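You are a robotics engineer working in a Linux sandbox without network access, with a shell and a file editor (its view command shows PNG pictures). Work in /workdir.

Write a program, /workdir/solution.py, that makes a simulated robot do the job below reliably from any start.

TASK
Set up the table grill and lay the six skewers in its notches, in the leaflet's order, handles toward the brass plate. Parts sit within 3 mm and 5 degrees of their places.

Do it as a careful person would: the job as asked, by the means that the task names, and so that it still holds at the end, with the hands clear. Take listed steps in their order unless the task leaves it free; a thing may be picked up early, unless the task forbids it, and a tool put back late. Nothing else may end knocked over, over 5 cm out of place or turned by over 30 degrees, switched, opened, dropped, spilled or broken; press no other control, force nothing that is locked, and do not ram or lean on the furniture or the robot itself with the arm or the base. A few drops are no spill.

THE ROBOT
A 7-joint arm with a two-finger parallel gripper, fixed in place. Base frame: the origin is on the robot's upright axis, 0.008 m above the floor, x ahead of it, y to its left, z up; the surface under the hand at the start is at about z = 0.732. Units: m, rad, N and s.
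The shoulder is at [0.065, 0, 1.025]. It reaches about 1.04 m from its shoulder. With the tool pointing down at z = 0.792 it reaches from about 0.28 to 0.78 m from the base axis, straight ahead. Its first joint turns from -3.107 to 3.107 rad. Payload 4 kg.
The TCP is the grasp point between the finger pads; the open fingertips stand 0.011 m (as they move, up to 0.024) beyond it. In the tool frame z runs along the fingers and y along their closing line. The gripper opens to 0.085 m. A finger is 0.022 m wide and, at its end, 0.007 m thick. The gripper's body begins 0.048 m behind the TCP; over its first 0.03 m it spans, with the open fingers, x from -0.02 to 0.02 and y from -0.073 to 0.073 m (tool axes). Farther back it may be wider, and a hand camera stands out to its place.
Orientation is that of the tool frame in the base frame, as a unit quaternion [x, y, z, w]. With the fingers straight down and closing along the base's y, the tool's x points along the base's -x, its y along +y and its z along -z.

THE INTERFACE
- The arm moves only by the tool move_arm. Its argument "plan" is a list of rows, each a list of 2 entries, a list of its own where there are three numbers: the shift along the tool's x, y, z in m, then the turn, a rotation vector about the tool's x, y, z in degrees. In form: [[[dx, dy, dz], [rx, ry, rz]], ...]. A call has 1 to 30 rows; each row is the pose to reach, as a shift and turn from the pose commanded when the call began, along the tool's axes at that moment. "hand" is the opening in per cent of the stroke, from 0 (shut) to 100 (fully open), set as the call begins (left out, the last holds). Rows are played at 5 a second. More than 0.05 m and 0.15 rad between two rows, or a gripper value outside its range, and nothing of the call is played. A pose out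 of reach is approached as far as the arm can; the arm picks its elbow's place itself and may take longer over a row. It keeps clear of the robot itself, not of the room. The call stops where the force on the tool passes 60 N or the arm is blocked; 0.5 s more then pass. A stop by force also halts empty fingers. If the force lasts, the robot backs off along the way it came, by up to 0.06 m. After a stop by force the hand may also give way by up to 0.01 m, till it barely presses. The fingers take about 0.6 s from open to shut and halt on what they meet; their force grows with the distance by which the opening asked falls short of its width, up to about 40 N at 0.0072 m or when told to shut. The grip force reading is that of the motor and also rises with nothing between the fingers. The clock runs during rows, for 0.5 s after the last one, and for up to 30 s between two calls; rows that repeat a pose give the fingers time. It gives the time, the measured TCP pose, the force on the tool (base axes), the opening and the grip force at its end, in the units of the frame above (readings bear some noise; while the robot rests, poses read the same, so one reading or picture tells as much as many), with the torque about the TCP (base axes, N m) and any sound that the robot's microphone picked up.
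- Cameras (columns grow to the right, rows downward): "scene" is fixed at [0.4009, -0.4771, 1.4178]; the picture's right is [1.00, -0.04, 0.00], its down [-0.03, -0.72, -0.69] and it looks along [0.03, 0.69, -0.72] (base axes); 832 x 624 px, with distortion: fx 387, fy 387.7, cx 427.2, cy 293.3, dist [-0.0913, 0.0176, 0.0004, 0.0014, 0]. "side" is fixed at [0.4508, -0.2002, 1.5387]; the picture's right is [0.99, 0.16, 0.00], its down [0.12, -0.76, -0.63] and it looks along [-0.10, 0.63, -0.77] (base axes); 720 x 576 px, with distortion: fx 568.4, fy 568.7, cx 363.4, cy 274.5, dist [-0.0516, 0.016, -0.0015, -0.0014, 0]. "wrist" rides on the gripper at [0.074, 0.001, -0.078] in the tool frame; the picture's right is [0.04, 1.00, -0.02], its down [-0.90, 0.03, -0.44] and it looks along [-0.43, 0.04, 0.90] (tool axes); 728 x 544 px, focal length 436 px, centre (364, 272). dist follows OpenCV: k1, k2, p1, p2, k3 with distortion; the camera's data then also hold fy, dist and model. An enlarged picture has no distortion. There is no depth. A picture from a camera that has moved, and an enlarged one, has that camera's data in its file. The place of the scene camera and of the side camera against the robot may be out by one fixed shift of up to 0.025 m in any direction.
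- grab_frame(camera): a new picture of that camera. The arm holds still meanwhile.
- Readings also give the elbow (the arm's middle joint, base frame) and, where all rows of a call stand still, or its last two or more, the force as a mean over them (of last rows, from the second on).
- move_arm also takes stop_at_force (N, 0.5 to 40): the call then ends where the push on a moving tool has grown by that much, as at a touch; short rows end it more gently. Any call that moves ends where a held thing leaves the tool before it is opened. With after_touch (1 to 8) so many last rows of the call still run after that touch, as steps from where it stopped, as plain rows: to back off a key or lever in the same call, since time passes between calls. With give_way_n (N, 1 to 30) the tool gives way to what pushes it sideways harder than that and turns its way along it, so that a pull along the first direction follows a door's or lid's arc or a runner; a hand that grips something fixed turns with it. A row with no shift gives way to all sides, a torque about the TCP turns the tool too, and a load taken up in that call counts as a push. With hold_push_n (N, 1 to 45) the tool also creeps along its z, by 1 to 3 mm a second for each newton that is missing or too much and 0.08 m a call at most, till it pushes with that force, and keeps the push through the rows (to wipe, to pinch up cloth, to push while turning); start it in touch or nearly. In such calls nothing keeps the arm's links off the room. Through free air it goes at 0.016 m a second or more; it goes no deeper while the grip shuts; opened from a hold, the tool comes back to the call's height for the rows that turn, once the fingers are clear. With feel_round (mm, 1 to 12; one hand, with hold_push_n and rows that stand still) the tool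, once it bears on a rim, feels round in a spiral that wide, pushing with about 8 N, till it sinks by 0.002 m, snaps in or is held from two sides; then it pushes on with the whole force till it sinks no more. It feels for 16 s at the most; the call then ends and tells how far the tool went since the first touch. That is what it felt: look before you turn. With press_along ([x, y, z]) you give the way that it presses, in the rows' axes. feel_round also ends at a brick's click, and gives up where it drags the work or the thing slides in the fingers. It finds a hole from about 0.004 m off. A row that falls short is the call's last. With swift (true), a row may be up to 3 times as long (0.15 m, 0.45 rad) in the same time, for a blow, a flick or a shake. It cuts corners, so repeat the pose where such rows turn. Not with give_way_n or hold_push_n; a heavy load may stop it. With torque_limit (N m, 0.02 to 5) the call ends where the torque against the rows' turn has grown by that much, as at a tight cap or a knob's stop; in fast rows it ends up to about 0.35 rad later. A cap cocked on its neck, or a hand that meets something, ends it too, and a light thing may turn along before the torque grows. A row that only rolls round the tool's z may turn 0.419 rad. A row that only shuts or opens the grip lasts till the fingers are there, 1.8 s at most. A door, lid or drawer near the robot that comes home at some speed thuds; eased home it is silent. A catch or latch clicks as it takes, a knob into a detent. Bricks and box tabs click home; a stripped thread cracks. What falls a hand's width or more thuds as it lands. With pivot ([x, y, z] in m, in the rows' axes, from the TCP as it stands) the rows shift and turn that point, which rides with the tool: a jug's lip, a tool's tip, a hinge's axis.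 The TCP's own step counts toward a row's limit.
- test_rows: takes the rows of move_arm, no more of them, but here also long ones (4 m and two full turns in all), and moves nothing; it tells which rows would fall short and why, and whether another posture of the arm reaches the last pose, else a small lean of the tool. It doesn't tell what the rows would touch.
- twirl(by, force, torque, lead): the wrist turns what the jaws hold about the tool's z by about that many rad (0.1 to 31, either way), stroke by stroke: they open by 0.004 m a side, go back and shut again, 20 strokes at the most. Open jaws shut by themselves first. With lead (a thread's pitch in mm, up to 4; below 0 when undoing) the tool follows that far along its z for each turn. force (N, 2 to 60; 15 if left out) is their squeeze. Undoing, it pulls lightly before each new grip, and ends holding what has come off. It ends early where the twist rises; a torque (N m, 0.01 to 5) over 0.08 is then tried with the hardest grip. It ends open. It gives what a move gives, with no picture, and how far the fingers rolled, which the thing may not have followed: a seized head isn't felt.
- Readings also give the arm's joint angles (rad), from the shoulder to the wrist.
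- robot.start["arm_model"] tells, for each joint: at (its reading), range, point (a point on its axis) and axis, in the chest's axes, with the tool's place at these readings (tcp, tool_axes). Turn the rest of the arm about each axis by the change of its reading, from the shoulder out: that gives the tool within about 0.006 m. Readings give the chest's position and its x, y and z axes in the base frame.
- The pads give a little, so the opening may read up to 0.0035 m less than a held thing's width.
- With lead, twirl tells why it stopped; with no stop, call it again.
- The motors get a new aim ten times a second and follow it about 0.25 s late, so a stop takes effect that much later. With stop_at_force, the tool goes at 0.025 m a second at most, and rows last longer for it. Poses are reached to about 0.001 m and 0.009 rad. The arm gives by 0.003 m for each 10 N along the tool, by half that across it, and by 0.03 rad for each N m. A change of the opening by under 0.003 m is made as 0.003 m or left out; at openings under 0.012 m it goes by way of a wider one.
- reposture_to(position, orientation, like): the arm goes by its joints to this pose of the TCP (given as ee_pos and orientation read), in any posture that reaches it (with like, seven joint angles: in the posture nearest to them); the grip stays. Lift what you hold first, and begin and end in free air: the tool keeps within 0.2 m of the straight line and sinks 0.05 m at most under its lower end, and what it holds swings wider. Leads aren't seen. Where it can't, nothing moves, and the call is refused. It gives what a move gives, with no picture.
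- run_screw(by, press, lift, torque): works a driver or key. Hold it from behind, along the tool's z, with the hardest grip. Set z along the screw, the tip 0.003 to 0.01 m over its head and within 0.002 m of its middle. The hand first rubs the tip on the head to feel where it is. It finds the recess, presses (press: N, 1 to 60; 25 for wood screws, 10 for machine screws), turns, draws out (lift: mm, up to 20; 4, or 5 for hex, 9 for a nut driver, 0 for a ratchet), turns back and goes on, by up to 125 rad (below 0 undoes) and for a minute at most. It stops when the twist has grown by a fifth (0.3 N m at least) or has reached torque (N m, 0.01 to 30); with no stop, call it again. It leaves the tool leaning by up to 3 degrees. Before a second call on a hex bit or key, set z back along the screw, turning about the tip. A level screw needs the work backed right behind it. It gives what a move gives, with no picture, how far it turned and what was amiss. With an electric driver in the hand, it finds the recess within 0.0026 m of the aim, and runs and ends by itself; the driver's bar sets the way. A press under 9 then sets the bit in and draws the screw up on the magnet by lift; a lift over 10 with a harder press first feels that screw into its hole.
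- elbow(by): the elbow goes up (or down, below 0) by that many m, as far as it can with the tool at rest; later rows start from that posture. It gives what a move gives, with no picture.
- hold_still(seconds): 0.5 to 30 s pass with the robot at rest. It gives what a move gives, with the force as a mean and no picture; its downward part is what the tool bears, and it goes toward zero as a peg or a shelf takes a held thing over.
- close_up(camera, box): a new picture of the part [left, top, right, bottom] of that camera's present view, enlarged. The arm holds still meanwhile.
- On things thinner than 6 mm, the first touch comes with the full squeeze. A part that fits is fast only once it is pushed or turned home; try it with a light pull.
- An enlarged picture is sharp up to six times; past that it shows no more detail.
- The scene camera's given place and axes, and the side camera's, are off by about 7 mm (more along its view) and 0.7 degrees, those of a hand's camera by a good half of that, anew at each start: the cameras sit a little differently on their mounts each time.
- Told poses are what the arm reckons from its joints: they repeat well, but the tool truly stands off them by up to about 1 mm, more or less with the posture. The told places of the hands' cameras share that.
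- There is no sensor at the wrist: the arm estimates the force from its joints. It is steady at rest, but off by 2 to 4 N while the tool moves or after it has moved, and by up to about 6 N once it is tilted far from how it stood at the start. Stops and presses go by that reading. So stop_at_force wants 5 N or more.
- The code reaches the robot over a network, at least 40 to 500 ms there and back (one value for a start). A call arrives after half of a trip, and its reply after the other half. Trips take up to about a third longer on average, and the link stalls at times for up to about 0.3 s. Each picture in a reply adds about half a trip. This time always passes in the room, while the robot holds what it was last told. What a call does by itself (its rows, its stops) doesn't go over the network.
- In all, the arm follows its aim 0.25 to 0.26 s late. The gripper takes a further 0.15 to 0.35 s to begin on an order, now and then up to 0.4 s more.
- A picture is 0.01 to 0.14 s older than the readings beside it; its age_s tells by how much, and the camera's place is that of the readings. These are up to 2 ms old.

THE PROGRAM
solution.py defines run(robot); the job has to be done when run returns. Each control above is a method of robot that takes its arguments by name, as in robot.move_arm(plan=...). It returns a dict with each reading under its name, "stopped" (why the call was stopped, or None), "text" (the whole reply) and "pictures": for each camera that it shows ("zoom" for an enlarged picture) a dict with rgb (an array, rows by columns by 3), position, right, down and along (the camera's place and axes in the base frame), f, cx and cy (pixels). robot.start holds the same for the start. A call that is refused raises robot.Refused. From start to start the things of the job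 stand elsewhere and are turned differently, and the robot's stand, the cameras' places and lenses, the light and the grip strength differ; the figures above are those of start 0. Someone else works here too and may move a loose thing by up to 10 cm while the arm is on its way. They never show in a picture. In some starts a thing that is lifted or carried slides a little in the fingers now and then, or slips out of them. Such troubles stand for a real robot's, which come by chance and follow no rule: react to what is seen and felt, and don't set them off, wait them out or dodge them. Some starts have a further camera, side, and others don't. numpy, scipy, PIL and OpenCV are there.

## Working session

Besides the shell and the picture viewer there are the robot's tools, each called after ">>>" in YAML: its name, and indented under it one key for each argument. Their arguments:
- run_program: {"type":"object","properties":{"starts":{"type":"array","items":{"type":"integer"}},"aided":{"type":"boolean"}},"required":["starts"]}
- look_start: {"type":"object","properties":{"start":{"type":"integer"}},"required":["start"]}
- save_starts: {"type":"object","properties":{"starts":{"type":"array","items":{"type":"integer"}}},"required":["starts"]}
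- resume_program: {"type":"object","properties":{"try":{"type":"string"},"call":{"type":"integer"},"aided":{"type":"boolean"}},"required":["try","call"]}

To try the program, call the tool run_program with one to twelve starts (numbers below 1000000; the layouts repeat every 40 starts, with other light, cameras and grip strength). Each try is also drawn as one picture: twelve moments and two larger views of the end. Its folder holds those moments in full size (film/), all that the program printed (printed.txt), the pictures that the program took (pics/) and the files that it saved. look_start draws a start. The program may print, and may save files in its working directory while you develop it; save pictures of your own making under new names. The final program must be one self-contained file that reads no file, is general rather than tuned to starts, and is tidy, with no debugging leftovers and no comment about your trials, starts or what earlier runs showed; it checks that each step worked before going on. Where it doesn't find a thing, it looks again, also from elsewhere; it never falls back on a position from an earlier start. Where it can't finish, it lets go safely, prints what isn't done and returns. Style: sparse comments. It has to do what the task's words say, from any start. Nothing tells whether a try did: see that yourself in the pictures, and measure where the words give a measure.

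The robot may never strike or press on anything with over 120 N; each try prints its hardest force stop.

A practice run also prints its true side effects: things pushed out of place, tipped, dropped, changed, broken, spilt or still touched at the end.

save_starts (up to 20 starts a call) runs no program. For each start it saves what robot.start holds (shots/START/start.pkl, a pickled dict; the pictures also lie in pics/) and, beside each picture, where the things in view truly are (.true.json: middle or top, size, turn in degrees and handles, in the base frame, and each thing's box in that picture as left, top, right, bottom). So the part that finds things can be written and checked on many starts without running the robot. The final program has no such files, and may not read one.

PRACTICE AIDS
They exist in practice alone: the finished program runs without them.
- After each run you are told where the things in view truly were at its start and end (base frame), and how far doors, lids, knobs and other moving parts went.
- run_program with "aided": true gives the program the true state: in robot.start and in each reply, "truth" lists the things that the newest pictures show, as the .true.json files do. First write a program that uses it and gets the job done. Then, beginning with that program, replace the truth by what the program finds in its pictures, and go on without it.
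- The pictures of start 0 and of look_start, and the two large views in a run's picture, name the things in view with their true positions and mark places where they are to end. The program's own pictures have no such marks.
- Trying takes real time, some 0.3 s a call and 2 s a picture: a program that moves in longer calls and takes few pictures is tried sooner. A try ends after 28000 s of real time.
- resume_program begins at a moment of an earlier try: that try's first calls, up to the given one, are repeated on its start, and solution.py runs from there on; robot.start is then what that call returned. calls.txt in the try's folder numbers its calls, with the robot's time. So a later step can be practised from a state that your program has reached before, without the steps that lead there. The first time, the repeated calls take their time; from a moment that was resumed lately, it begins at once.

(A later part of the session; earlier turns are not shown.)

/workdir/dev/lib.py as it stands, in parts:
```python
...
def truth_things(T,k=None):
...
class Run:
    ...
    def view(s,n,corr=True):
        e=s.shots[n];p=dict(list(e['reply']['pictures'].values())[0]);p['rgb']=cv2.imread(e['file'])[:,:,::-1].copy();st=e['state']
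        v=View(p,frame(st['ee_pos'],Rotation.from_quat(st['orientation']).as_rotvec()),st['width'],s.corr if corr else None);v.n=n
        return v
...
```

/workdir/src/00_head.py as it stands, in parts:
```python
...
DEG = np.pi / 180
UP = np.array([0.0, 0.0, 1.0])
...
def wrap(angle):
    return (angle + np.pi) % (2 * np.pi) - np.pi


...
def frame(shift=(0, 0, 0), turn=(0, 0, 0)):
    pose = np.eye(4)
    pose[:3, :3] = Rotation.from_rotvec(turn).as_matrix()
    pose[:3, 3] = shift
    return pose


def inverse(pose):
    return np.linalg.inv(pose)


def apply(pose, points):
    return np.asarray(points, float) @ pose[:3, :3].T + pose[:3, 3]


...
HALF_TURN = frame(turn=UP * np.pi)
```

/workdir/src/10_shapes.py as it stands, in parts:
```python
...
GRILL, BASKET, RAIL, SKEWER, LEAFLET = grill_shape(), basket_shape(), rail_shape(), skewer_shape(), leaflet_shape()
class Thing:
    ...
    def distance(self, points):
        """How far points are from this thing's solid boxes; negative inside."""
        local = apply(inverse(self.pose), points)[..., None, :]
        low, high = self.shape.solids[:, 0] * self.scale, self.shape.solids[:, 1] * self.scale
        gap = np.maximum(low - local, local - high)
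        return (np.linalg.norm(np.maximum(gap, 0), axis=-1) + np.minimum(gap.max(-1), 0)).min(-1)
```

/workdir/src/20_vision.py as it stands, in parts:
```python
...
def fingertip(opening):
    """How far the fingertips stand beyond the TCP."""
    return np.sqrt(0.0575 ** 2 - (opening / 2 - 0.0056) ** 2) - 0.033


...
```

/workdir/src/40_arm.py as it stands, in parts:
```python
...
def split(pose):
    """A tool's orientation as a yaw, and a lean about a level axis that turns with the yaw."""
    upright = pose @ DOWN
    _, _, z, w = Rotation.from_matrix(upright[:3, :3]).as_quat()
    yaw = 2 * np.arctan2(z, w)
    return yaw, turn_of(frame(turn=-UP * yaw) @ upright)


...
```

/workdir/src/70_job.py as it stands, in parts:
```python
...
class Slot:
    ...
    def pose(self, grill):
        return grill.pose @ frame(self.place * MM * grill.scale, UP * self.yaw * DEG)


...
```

View /workdir/view/a.jpg

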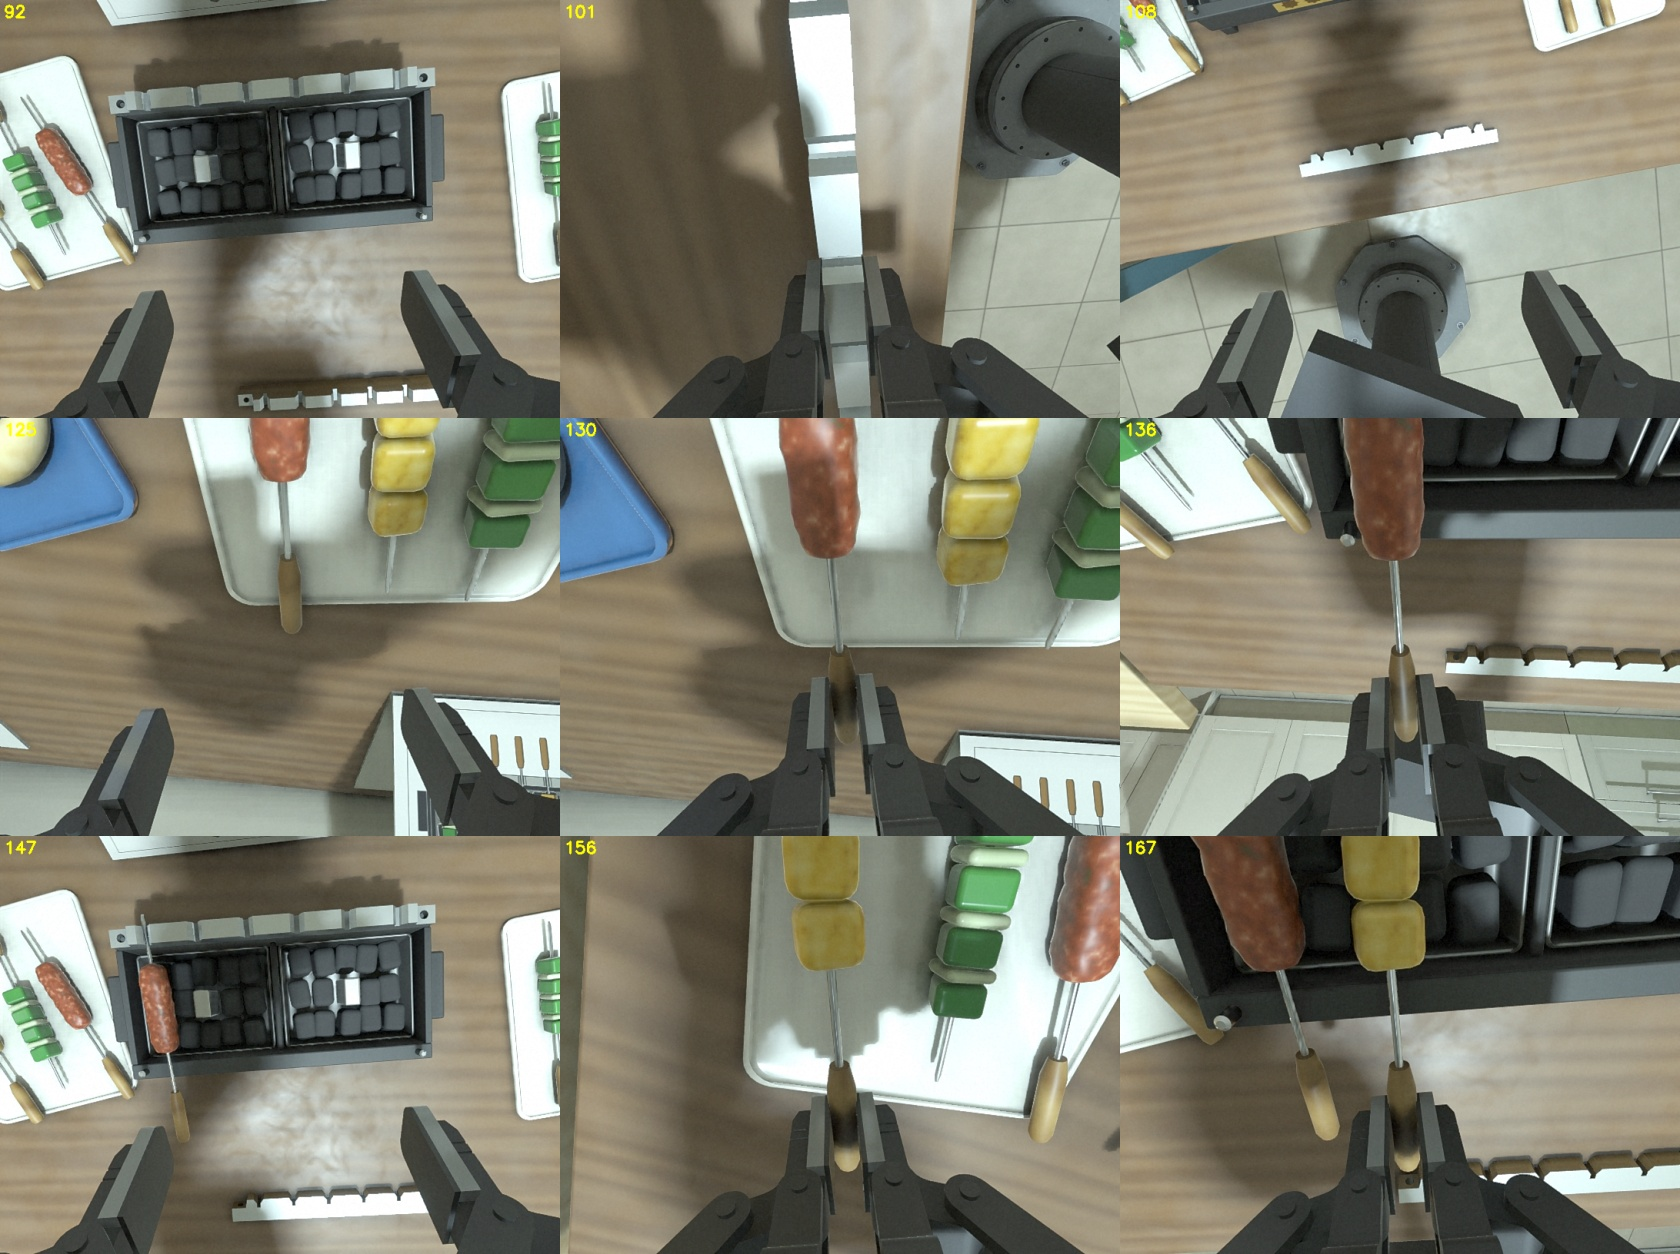

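```bash
cd /workdir && cat > dev/droop.py <<'EOF'
exec(open('dev/lib.py').read())
for d in sorted(sum([glob.glob(a) for a in sys.argv[1:]],[])):
    r=Run(d);L=r.log
    for i,e in enumerate(L):
        R=e['reply']
        if 'hand' in e['kw'] and e['kw']['hand']<14 and R['width']<0.0125 and R['gripper_force']>2 and i+1<len(L) and 'hand' not in L[i+1]['kw']:
            tool=frame(R['ee_pos'],Rotation.from_quat(R['orientation']).as_rotvec())
            T=[t for t in truth_things(R.get('truth'),r.k) if t.shape is SKEWER]
            if not T: continue
            t=min(T,key=lambda t:t.distance(apply(tool,[0,0,0.018])))
            h=inverse(t.pose)@tool;tip=fingertip(R['width'])
            c=apply(h,[(-0.011,0,tip),(0.011,0,tip)])*1e3;c=c[np.argsort(c[:,0])]
            s=[];t0=R['clock']
            for f in L[i+1:]:
                if 'hand' in f['kw']: break
                Q=f['reply']
                if 'ee_pos' not in Q: continue
                U=[u for u in truth_things(Q.get('truth'),r.k) if u.kind==t.kind and np.linalg.norm(u.place-Q['ee_pos'])<0.125]
                if U: s.append('%.0fs:%d'%(Q['clock']-t0,min(U,key=lambda u:np.linalg.norm(u.place-Q['ee_pos'])).tilt))
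            print(d[5:],e['n'],t.kind[:5],'k%.2f'%r.k,'lean%4.0f roll%3.0f'%(np.arcsin(h[0,2])/DEG,np.arcsin(h[1,2])/DEG),'butt',c[0,[0,2]].round(),'front',c[1,[0,2]].round(),'w%.1f F%.1f'%(R['width']*1e3,R['gripper_force']),' '.join(s[:5]))
EOF
python dev/droop.py 'runs/006*' 'runs/010*'; python - <<'EOF'
import json,glob
d=json.load(open(sorted(glob.glob('/workdir/shots/0/pics/*side*.true.json')+glob.glob('/workdir/shots/0/*side*.true.json'))[0]))
for t in (d if isinstance(d,list) else d.get('things',d)):
    if any(k in t['name'] for k in('mince','rail','basket','grill','plate')): print(t)
EOF
```

```text
006_start0 121 mince k0.96 lean   0 roll -0 butt [-108.   -8.] front [-86.  -8.] w4.1 F35.5 2s:0 5s:1 6s:1 8s:2 8s:2
006_start0 144 chick k0.96 lean -12 roll  1 butt [-111.   -5.] front [-89.  -9.] w8.9 F39.5 1s:0 8s:1 10s:0 11s:1 12s:1
006_start0 170 peppe k0.96 lean -23 roll  0 butt [-112.    1.] front [-92.  -7.] w9.7 F39.4 1s:1 8s:2 9s:2 11s:1 12s:2
006_start0 195 mince k0.96 lean -11 roll -0 butt [-111.   -4.] front [-90.  -8.] w4.1 F36.3 2s:0 8s:1 10s:0 12s:1 13s:4
006_start0 221 chick k0.96 lean   0 roll -0 butt [-101.   -9.] front [-79.  -9.] w9.2 F40.1 2s:0 8s:1 10s:1 12s:1 13s:1
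006_start0 245 peppe k0.96 lean  -6 roll -0 butt [-111.   -5.] front [-89.  -7.] w9.2 F39.4 2s:0 8s:1 10s:1 12s:1 13s:1
010_start0 127 mince k0.96 lean  -0 roll -0 butt [-108.   -6.] front [-86.  -6.] w8.9 F10.5 2s:0
010_start0 164 chick k0.96 lean   0 roll  0 butt [-101.   -6.] front [-79.  -6.] w10.8 F5.4 1s:0 8s:0 10s:0 11s:0 12s:0
010_start0 191 peppe k0.96 lean  -6 roll -0 butt [-110.   -4.] front [-88.  -7.] w10.8 F7.9 1s:0 8s:0 10s:0 11s:0 12s:0
010_start0 216 mince k0.96 lean  -0 roll -0 butt [-109.   -7.] front [-87.  -7.] w8.1 F13.6 2s:0 6s:0 7s:1 8s:1 9s:1
010_start0 241 chick k0.96 lean -18 roll -0 butt [-109.    1.] front [-88.  -6.] w11.1 F7.6 1s:9 8s:11 9s:11 10s:11 11s:6
010_start0 268 peppe k0.96 lean -24 roll  0 butt [-109.    2.] front [-89.  -7.] w11.1 F7.0 1s:13 8s:20 10s:23 11s:22 13s:10
010_start14 129 mince k1.01 lean   0 roll -0 butt [-115.   -7.] front [-93.  -7.] w10.6 F5.2 2s:0 8s:8 9s:8 11s:6 12s:4
010_start14 154 chick k1.01 lean   0 roll  0 butt [-115.   -7.] front [-93.  -7.] w11.6 F6.6 2s:0 7s:0 9s:0 10s:0 11s:0
010_start14 180 peppe k1.01 lean -18 roll  0 butt [-123.    0.] front [-102.   -7.] w11.6 F9.6 1s:5 9s:7 11s:7 13s:5 14s:5
010_start14 207 mince k1.01 lean -24 roll -0 butt [-113.    2.] front [-92.  -7.] w9.9 F9.3 1s:12 9s:14
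010_start17 128 mince k0.95 lean -18 roll  7 butt [-108.    1.] front [-87.  -6.] w9.9 F4.2 1s:12 8s:16 10s:17 11s:18 12s:11
010_start17 154 chick k0.95 lean  -0 roll  0 butt [-109.   -6.] front [-87.  -7.] w10.9 F14.2 1s:0 4s:0 6s:0 7s:0 8s:0
010_start17 179 peppe k0.95 lean  -0 roll  0 butt [-108.   -6.] front [-86.  -6.] w10.9 F13.9 1s:0 5s:0 6s:0 8s:0 8s:0
010_start17 222 chick k0.95 lean  -0 roll  0 butt [-109.   -6.] front [-87.  -6.] w10.9 F14.3 1s:0 5s:5 6s:5 7s:5 8s:5
010_start17 247 peppe k0.95 lean -18 roll -0 butt [-106.    0.] front [-85.  -6.] w10.9 F7.7 1s:9 8s:9 10s:9 12s:9 13s:7
010_start18 126 mince k0.99 lean -18 roll  0 butt [-112.    1.] front [-91.  -6.] w9.9 F15.3 1s:0
010_start18 140 chick k0.99 lean -24 roll  0 butt [-112.    3.] front [-92.  -5.] w11.5 F8.2 1s:13 7s:17 8s:17 10s:7 11s:5
010_start18 166 peppe k0.99 lean -12 roll  0 butt [-113.   -1.] front [-91.  -6.] w11.5 F9.4 1s:0 8s:1 10s:1 11s:1 12s:1
010_start18 194 mince k0.99 lean -18 roll -0 butt [-111.    2.] front [-90.  -5.] w8.7 F7.1 1s:9 6s:11 8s:12 9s:6 10s:5
010_start18 217 chick k0.99 lean -12 roll -0 butt [-104.   -1.] front [-83.  -6.] w11.5 F8.8 1s:2 8s:4 10s:4 11s:4 13s:4
010_start18 241 peppe k0.99 lean -12 roll  0 butt [-105.   -1.] front [-83.  -6.] w11.5 F8.0 1s:6 8s:6 10s:6 11s:6 12s:6
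{'name': 'table grill', 'centre': [0.366, 0.538, 0.773], 'size': [0.287, 0.122, 0.083], 'yaw': -21.0, 'tilt': 0, 'foot_top_z': [0.732, 0.815], 'box': [309, 170, 464, 281]}
{'name': 'charcoal basket', 'centre': [-0.001, 0.569, 0.756], 'size': [0.117, 0.092, 0.048], 'yaw': 35.0, 'tilt': 0, 'foot_top_z': [0.732, 0.78], 'box': [170, 178, 240, 231]}
{'name': 'charcoal basket', 'centre': [0.541, 0.181, 0.756], 'size': [0.117, 0.092, 0.048], 'yaw': 139.0, 'tilt': 0, 'foot_top_z': [0.732, 0.78], 'box': [424, 374, 523, 469]}
{'name': 'notched rail', 'centre': [0.22, 0.373, 0.744], 'size': [0.251, 0.013, 0.025], 'yaw': -34.0, 'tilt': 0, 'foot_top_z': [0.732, 0.757], 'box': [242, 254, 344, 342]}
{'name': 'notched rail', 'centre': [0.254, 0.421, 0.744], 'size': [0.251, 0.013, 0.025], 'yaw': -45.0, 'tilt': 0, 'foot_top_z': [0.732, 0.757], 'box': [276, 232, 359, 329]}
{'name': 'mince skewer', 'centre': [0.195, 0.693, 0.746], 'size': [0.02, 0.193, 0.02], 'yaw': -34.0, 'tilt': 0, 'foot_top_z': [0.736, 0.756], 'box': [278, 151, 346, 198]}
{'name': 'mince skewer', 'centre': [0.643, 0.338, 0.746], 'size': [0.02, 0.193, 0.02], 'yaw': 142.0, 'tilt': 0, 'foot_top_z': [0.736, 0.756], 'box': [500, 306, 572, 378]}
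{'name': 'oblong plate', 'centre': [0.14, 0.712, 0.735], 'size': [0.143, 0.221, 0.006], 'yaw': -36.0, 'tilt': 0, 'foot_top_z': [0.732, 0.738], 'box': [232, 132, 349, 209]}
```

```bash
cd /workdir
nproc; cat > dev/lay.py <<'EOF'
exec(open('dev/lib.py').read())
def layout(i):
    T={}
    for f in glob.glob('shots/%d/**/*.true.json'%i,recursive=True):
        d=json.load(open(f))
        for t in (d if isinstance(d,list) else d.get('things',d)): T[(t['name'],tuple(t.get('centre',t.get('top',()))))]=t
    return list(T.values())
if __name__=='__main__':
  S=np.array([0.06,0,1.025]);import collections;names=collections.defaultdict(list)
  for i in range(40):
    T=layout(i);g=[t for t in T if t['name']=='table grill'][0];k=g['size'][0]/0.3;z=g['foot_top_z'][0];c=np.array(g['centre'])
    for t in T:
        if 'centre' in t and 'foot_top_z' in t: names[t['name']].append((t['foot_top_z'][1]-z,np.hypot(*(np.array(t['centre'])-S)[:2])))
    az=np.arctan2(*(c-S)[1::-1]);L=[t for t in T if 'leaflet' in t['name']]
    need=[]
    for t in truth_things(T,k):
        if t.shape is SKEWER:
            best=0
            for P in (t.pose,t.pose@HALF_TURN):
                for l in range(0,60,3):
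                    w=apply(P,[-0.102*k+0.33*np.sin(l*DEG),0,0.33*np.cos(l*DEG)+0.02])
                    if np.linalg.norm(w-S)<0.729: break
                best=max(best,l)
            need.append(best)
    print(i,'r%.2f askew%4.0f'%(np.hypot(*(c-S)[:2]),wrap(g['yaw']*DEG+np.pi/2-az)/DEG),'lean',sorted(need),[('%.0f'%(wrap(l['yaw']*DEG+np.pi/2-az)/DEG),((np.array(l['centre'])-c)@frame(turn=UP*az)[:3,:3]).round(2).tolist()) for l in L])
  for n,v in names.items(): v=np.array(v);print(n,len(v),'h%.2f rmin%.2f'%(v[:,0].max(),v[:,1].min()),end='; ')
  print(pickle.load(open('shots/0/start.pkl','rb'))['arm_model']['range'])
EOF
python dev/lay.py
```

```text
2
0 r0.62 askew   9 lean [0, 3, 6, 9, 18, 18] []
1 r0.63 askew -10 lean [0, 6, 9, 15, 18, 18] []
2 r0.61 askew -26 lean [0, 0, 3, 6, 15, 15] []
3 r0.67 askew -15 lean [0, 0, 6, 12, 15, 18] []
4 r0.52 askew   8 lean [0, 0, 0, 0, 0, 0] []
5 r0.58 askew 177 lean [0, 0, 0, 0, 0, 9] []
6 r0.59 askew 165 lean [6, 9, 9, 9, 12, 15] []
7 r0.64 askew -28 lean [3, 9, 9, 12, 15, 15] []
8 r0.51 askew  33 lean [0, 0, 0, 0, 0, 0] []
9 r0.52 askew 134 lean [0, 0, 0, 0, 0, 0] []
10 r0.65 askew  11 lean [3, 3, 12, 15, 21, 27] []
11 r0.70 askew  14 lean [6, 15, 15, 18, 18, 21] []
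12 r0.54 askew  -5 lean [0, 0, 0, 3, 9, 9] []
13 r0.56 askew -24 lean [0, 0, 0, 0, 0, 0] []
14 r0.70 askew -33 lean [6, 12, 15, 18, 21, 24] []
15 r0.52 askew -13 lean [0, 0, 0, 0, 3, 15] []
16 r0.57 askew  19 lean [0, 0, 0, 3, 3, 18] []
17 r0.68 askew   0 lean [15, 15, 18, 18, 21, 21] []
18 r0.68 askew 179 lean [3, 18, 18, 18, 21, 21] []
19 r0.59 askew  28 lean [0, 0, 3, 9, 9, 12] [('-9', [0.26, 0.01, 0.09])]
20 r0.60 askew 180 lean [0, 0, 0, 6, 15, 15] []
21 r0.55 askew -18 lean [0, 0, 0, 0, 0, 3] []
22 r0.46 askew  23 lean [0, 0, 0, 0, 0, 9] []
23 r0.63 askew-174 lean [6, 9, 9, 12, 12, 15] []
24 r0.56 askew -21 lean [0, 0, 0, 0, 0, 0] []
25 r0.59 askew  -2 lean [0, 0, 0, 0, 0, 0] []
26 r0.53 askew -17 lean [0, 0, 0, 0, 0, 3] [('5', [0.23, -0.0, 0.09])]
27 r0.59 askew 179 lean [0, 3, 9, 9, 12, 15] []
28 r0.62 askew   5 lean [0, 0, 0, 6, 12, 12] [('1', [0.22, 0.0, 0.09])]
29 r0.68 askew   4 lean [0, 6, 12, 12, 15, 21] []
30 r0.61 askew -17 lean [0, 0, 3, 3, 21, 27] []
31 r0.65 askew -20 lean [0, 0, 6, 9, 12, 24] []
32 r0.66 askew -18 lean [15, 15, 18, 18, 27, 33] []
33 r0.62 askew -21 lean [0, 0, 0, 3, 18, 18] []
34 r0.61 askew   3 lean [0, 0, 0, 0, 0, 3] []
35 r0.67 askew -13 lean [0, 9, 15, 15, 18, 30] []
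36 r0.60 askew  -1 lean [0, 0, 0, 0, 3, 6] [('2', [0.19, -0.04, 0.09])]
37 r0.55 askew  16 lean [0, 0, 0, 0, 0, 3] []
38 r0.63 askew-171 lean [6, 12, 12, 15, 18, 21] []
39 r0.61 askew  15 lean [0, 3, 3, 6, 15, 27] []
table grill 40 h0.09 rmin0.46; charcoal basket 80 h0.05 rmin0.31; notched rail 80 h0.03 rmin0.28; mince skewer 80 h0.03 rmin0.50; chicken skewer 80 h0.03 rmin0.48; pepper skewer 80 h0.03 rmin0.47; oblong plate 32 h0.01 rmin0.56; grill leaflet 4 h0.27 rmin0.77; triangle pastry 4 h0.02 rmin0.58; round biscuit 4 h0.03 rmin0.65; long blue dish 3 h0.01 rmin0.65; [[-3.05433, 3.05433], [-2.19911, 2.19911], [-3.05433, 3.05433], [0.03491, 2.53073], [-3.05433, 3.05433], [-2.04204, 2.04204], [-3.05433, 3.05433]]
```

```bash
cd /workdir && python - <<'EOF'
exec(open('dev/lib.py').read())
r=Run('runs/010_start14')
for e in r.log[-3:]: print(e['n'],[l[:330] for l in e['reply']['text'].split('\n') if l.split(':')[0] not in('clock','ee_pos','orientation','force','moment','elbow','chest position','chest axes')],e['reply'].get('stopped'))
print(list(r.log[-1]['reply'].keys()))
r=Run('runs/010_start17');v=r.view(108)
a=cv2.resize(v.rgb[140:250,215:505,::-1],None,fx=4,fy=4,interpolation=cv2.INTER_CUBIC)
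v=r.view(147);b=cv2.resize(v.rgb[420:530,280:570,::-1],None,fx=4,fy=4,interpolation=cv2.INTER_CUBIC)
cv2.imwrite('view/a.jpg',np.vstack([a,b]))
EOF
grep -h placed runs/010_start0/dbg.txt runs/010_start18/dbg.txt runs/010_start14/dbg.txt| grep -v 'basket\|rail' | cut -c1-150
```

```text
208 ['width: 0.0099', 'gripper_force: 9.6', 'joint angles: [1.37, 1.346, -0.698, 0.464, 1.031, 1.185, 2.161]', "joints allow a turn about the tool's z of: [5.411, -0.873]"] None
209 ['taken'] None
210 ['width: 0.0099', 'gripper_force: 10.0', 'joint angles: [1.213, 1.157, -0.065, 0.328, 0.14, 2.047, 0.201]', 'out of reach, approached as far as the arm can: row 30 (row 30: joint 6 at its end (1 is at the shoulder); short by 0.003 m and 0.07 rad)', "joints allow a turn about the tool's z of: [3.316, -2.793]"] None
['stopped', 'text', 'clock', 'ee_pos', 'orientation', 'force', 'moment', 'width', 'gripper_force', 'joint angles', 'elbow', 'out of reach, approached as far as the arm can', "joints allow a turn about the tool's z of", 'chest position', 'chest axes', 'truth', 'pictures']
[183] placed [-0.2 -0.3 -0. ] [ 0.  -0.   0.1] chicken s0.75 v1.00 err[0.4 0.3 0.1 0. ] tilt8
[207] placed [-0.4 -0.3 -0. ] [-0.  -0.  -0.2] pepper s0.70 v1.00 err[-0.1 -0.7  0.1 -0.3] tilt8
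[233] placed [-2.   0.2  0. ] [ 0.   0.  -0.3] mince s0.83 v1.00 err[ -1.8 -38.5   0.1  -0.4] tilt8 WRONG KIND
[260] placed [-0.3 -0.1 -0. ] [ 0.  -0.  -0.1] chicken s0.71 v1.00 err[ 0.1  0.   0.1 -0.2] tilt8
[285] placed [ 2.2 -1.5 -0. ] [-0.  -0.  -0.1] pepper s0.65 v0.66 err[ 0.6 -2.   0.1 -0.2] tilt8
[158] placed [-0.3  0.5  0. ] [0.  0.  0.3] chicken s0.77 v1.00 err[ 0.3 -0.1 -0.7  0.2]
[185] placed [-1.7 -0.  -0. ] [-0.  -0.  -0.7] pepper s0.72 v1.00 err[-0.4 -0.7 -0.7 -0.8] tilt9
[209] placed [-0.3  0.6  0. ] [ 0.  0. -0.] mince s0.78 v1.00 err[ 0.5 -0.6 -0.7 -0.1] tilt65
[233] placed [-0.2  0.4  0. ] [-0.  -0.   0.1] chicken s0.78 v0.92 err[ 0.5 -0.1 -0.7  0. ] tilt9
[259] placed [-1.6  0.2  0. ] [ 0.  -0.   0.2] pepper s0.67 v0.90 err[-0.2 -0.4 -0.7  0.1] tilt9
[147] placed [ 0.4 -0.8  0. ] [-0.   0.  -0.6] mince s0.70 v1.00 err[-0.3 -1.1 -0.2 -0.4] tilt27
[172] placed [ 1.   0.3 -0. ] [ 0.  -0.  -0.1] chicken s0.73 v0.92 err[-0.7 -0.1 -0.2  0.1] tilt9
[199] placed [ 0.3 -0.2  0. ] [-0.  0. -0.] pepper s0.69 v1.00 err[ 0.1  0.2 -0.2  0.1] tilt9
```

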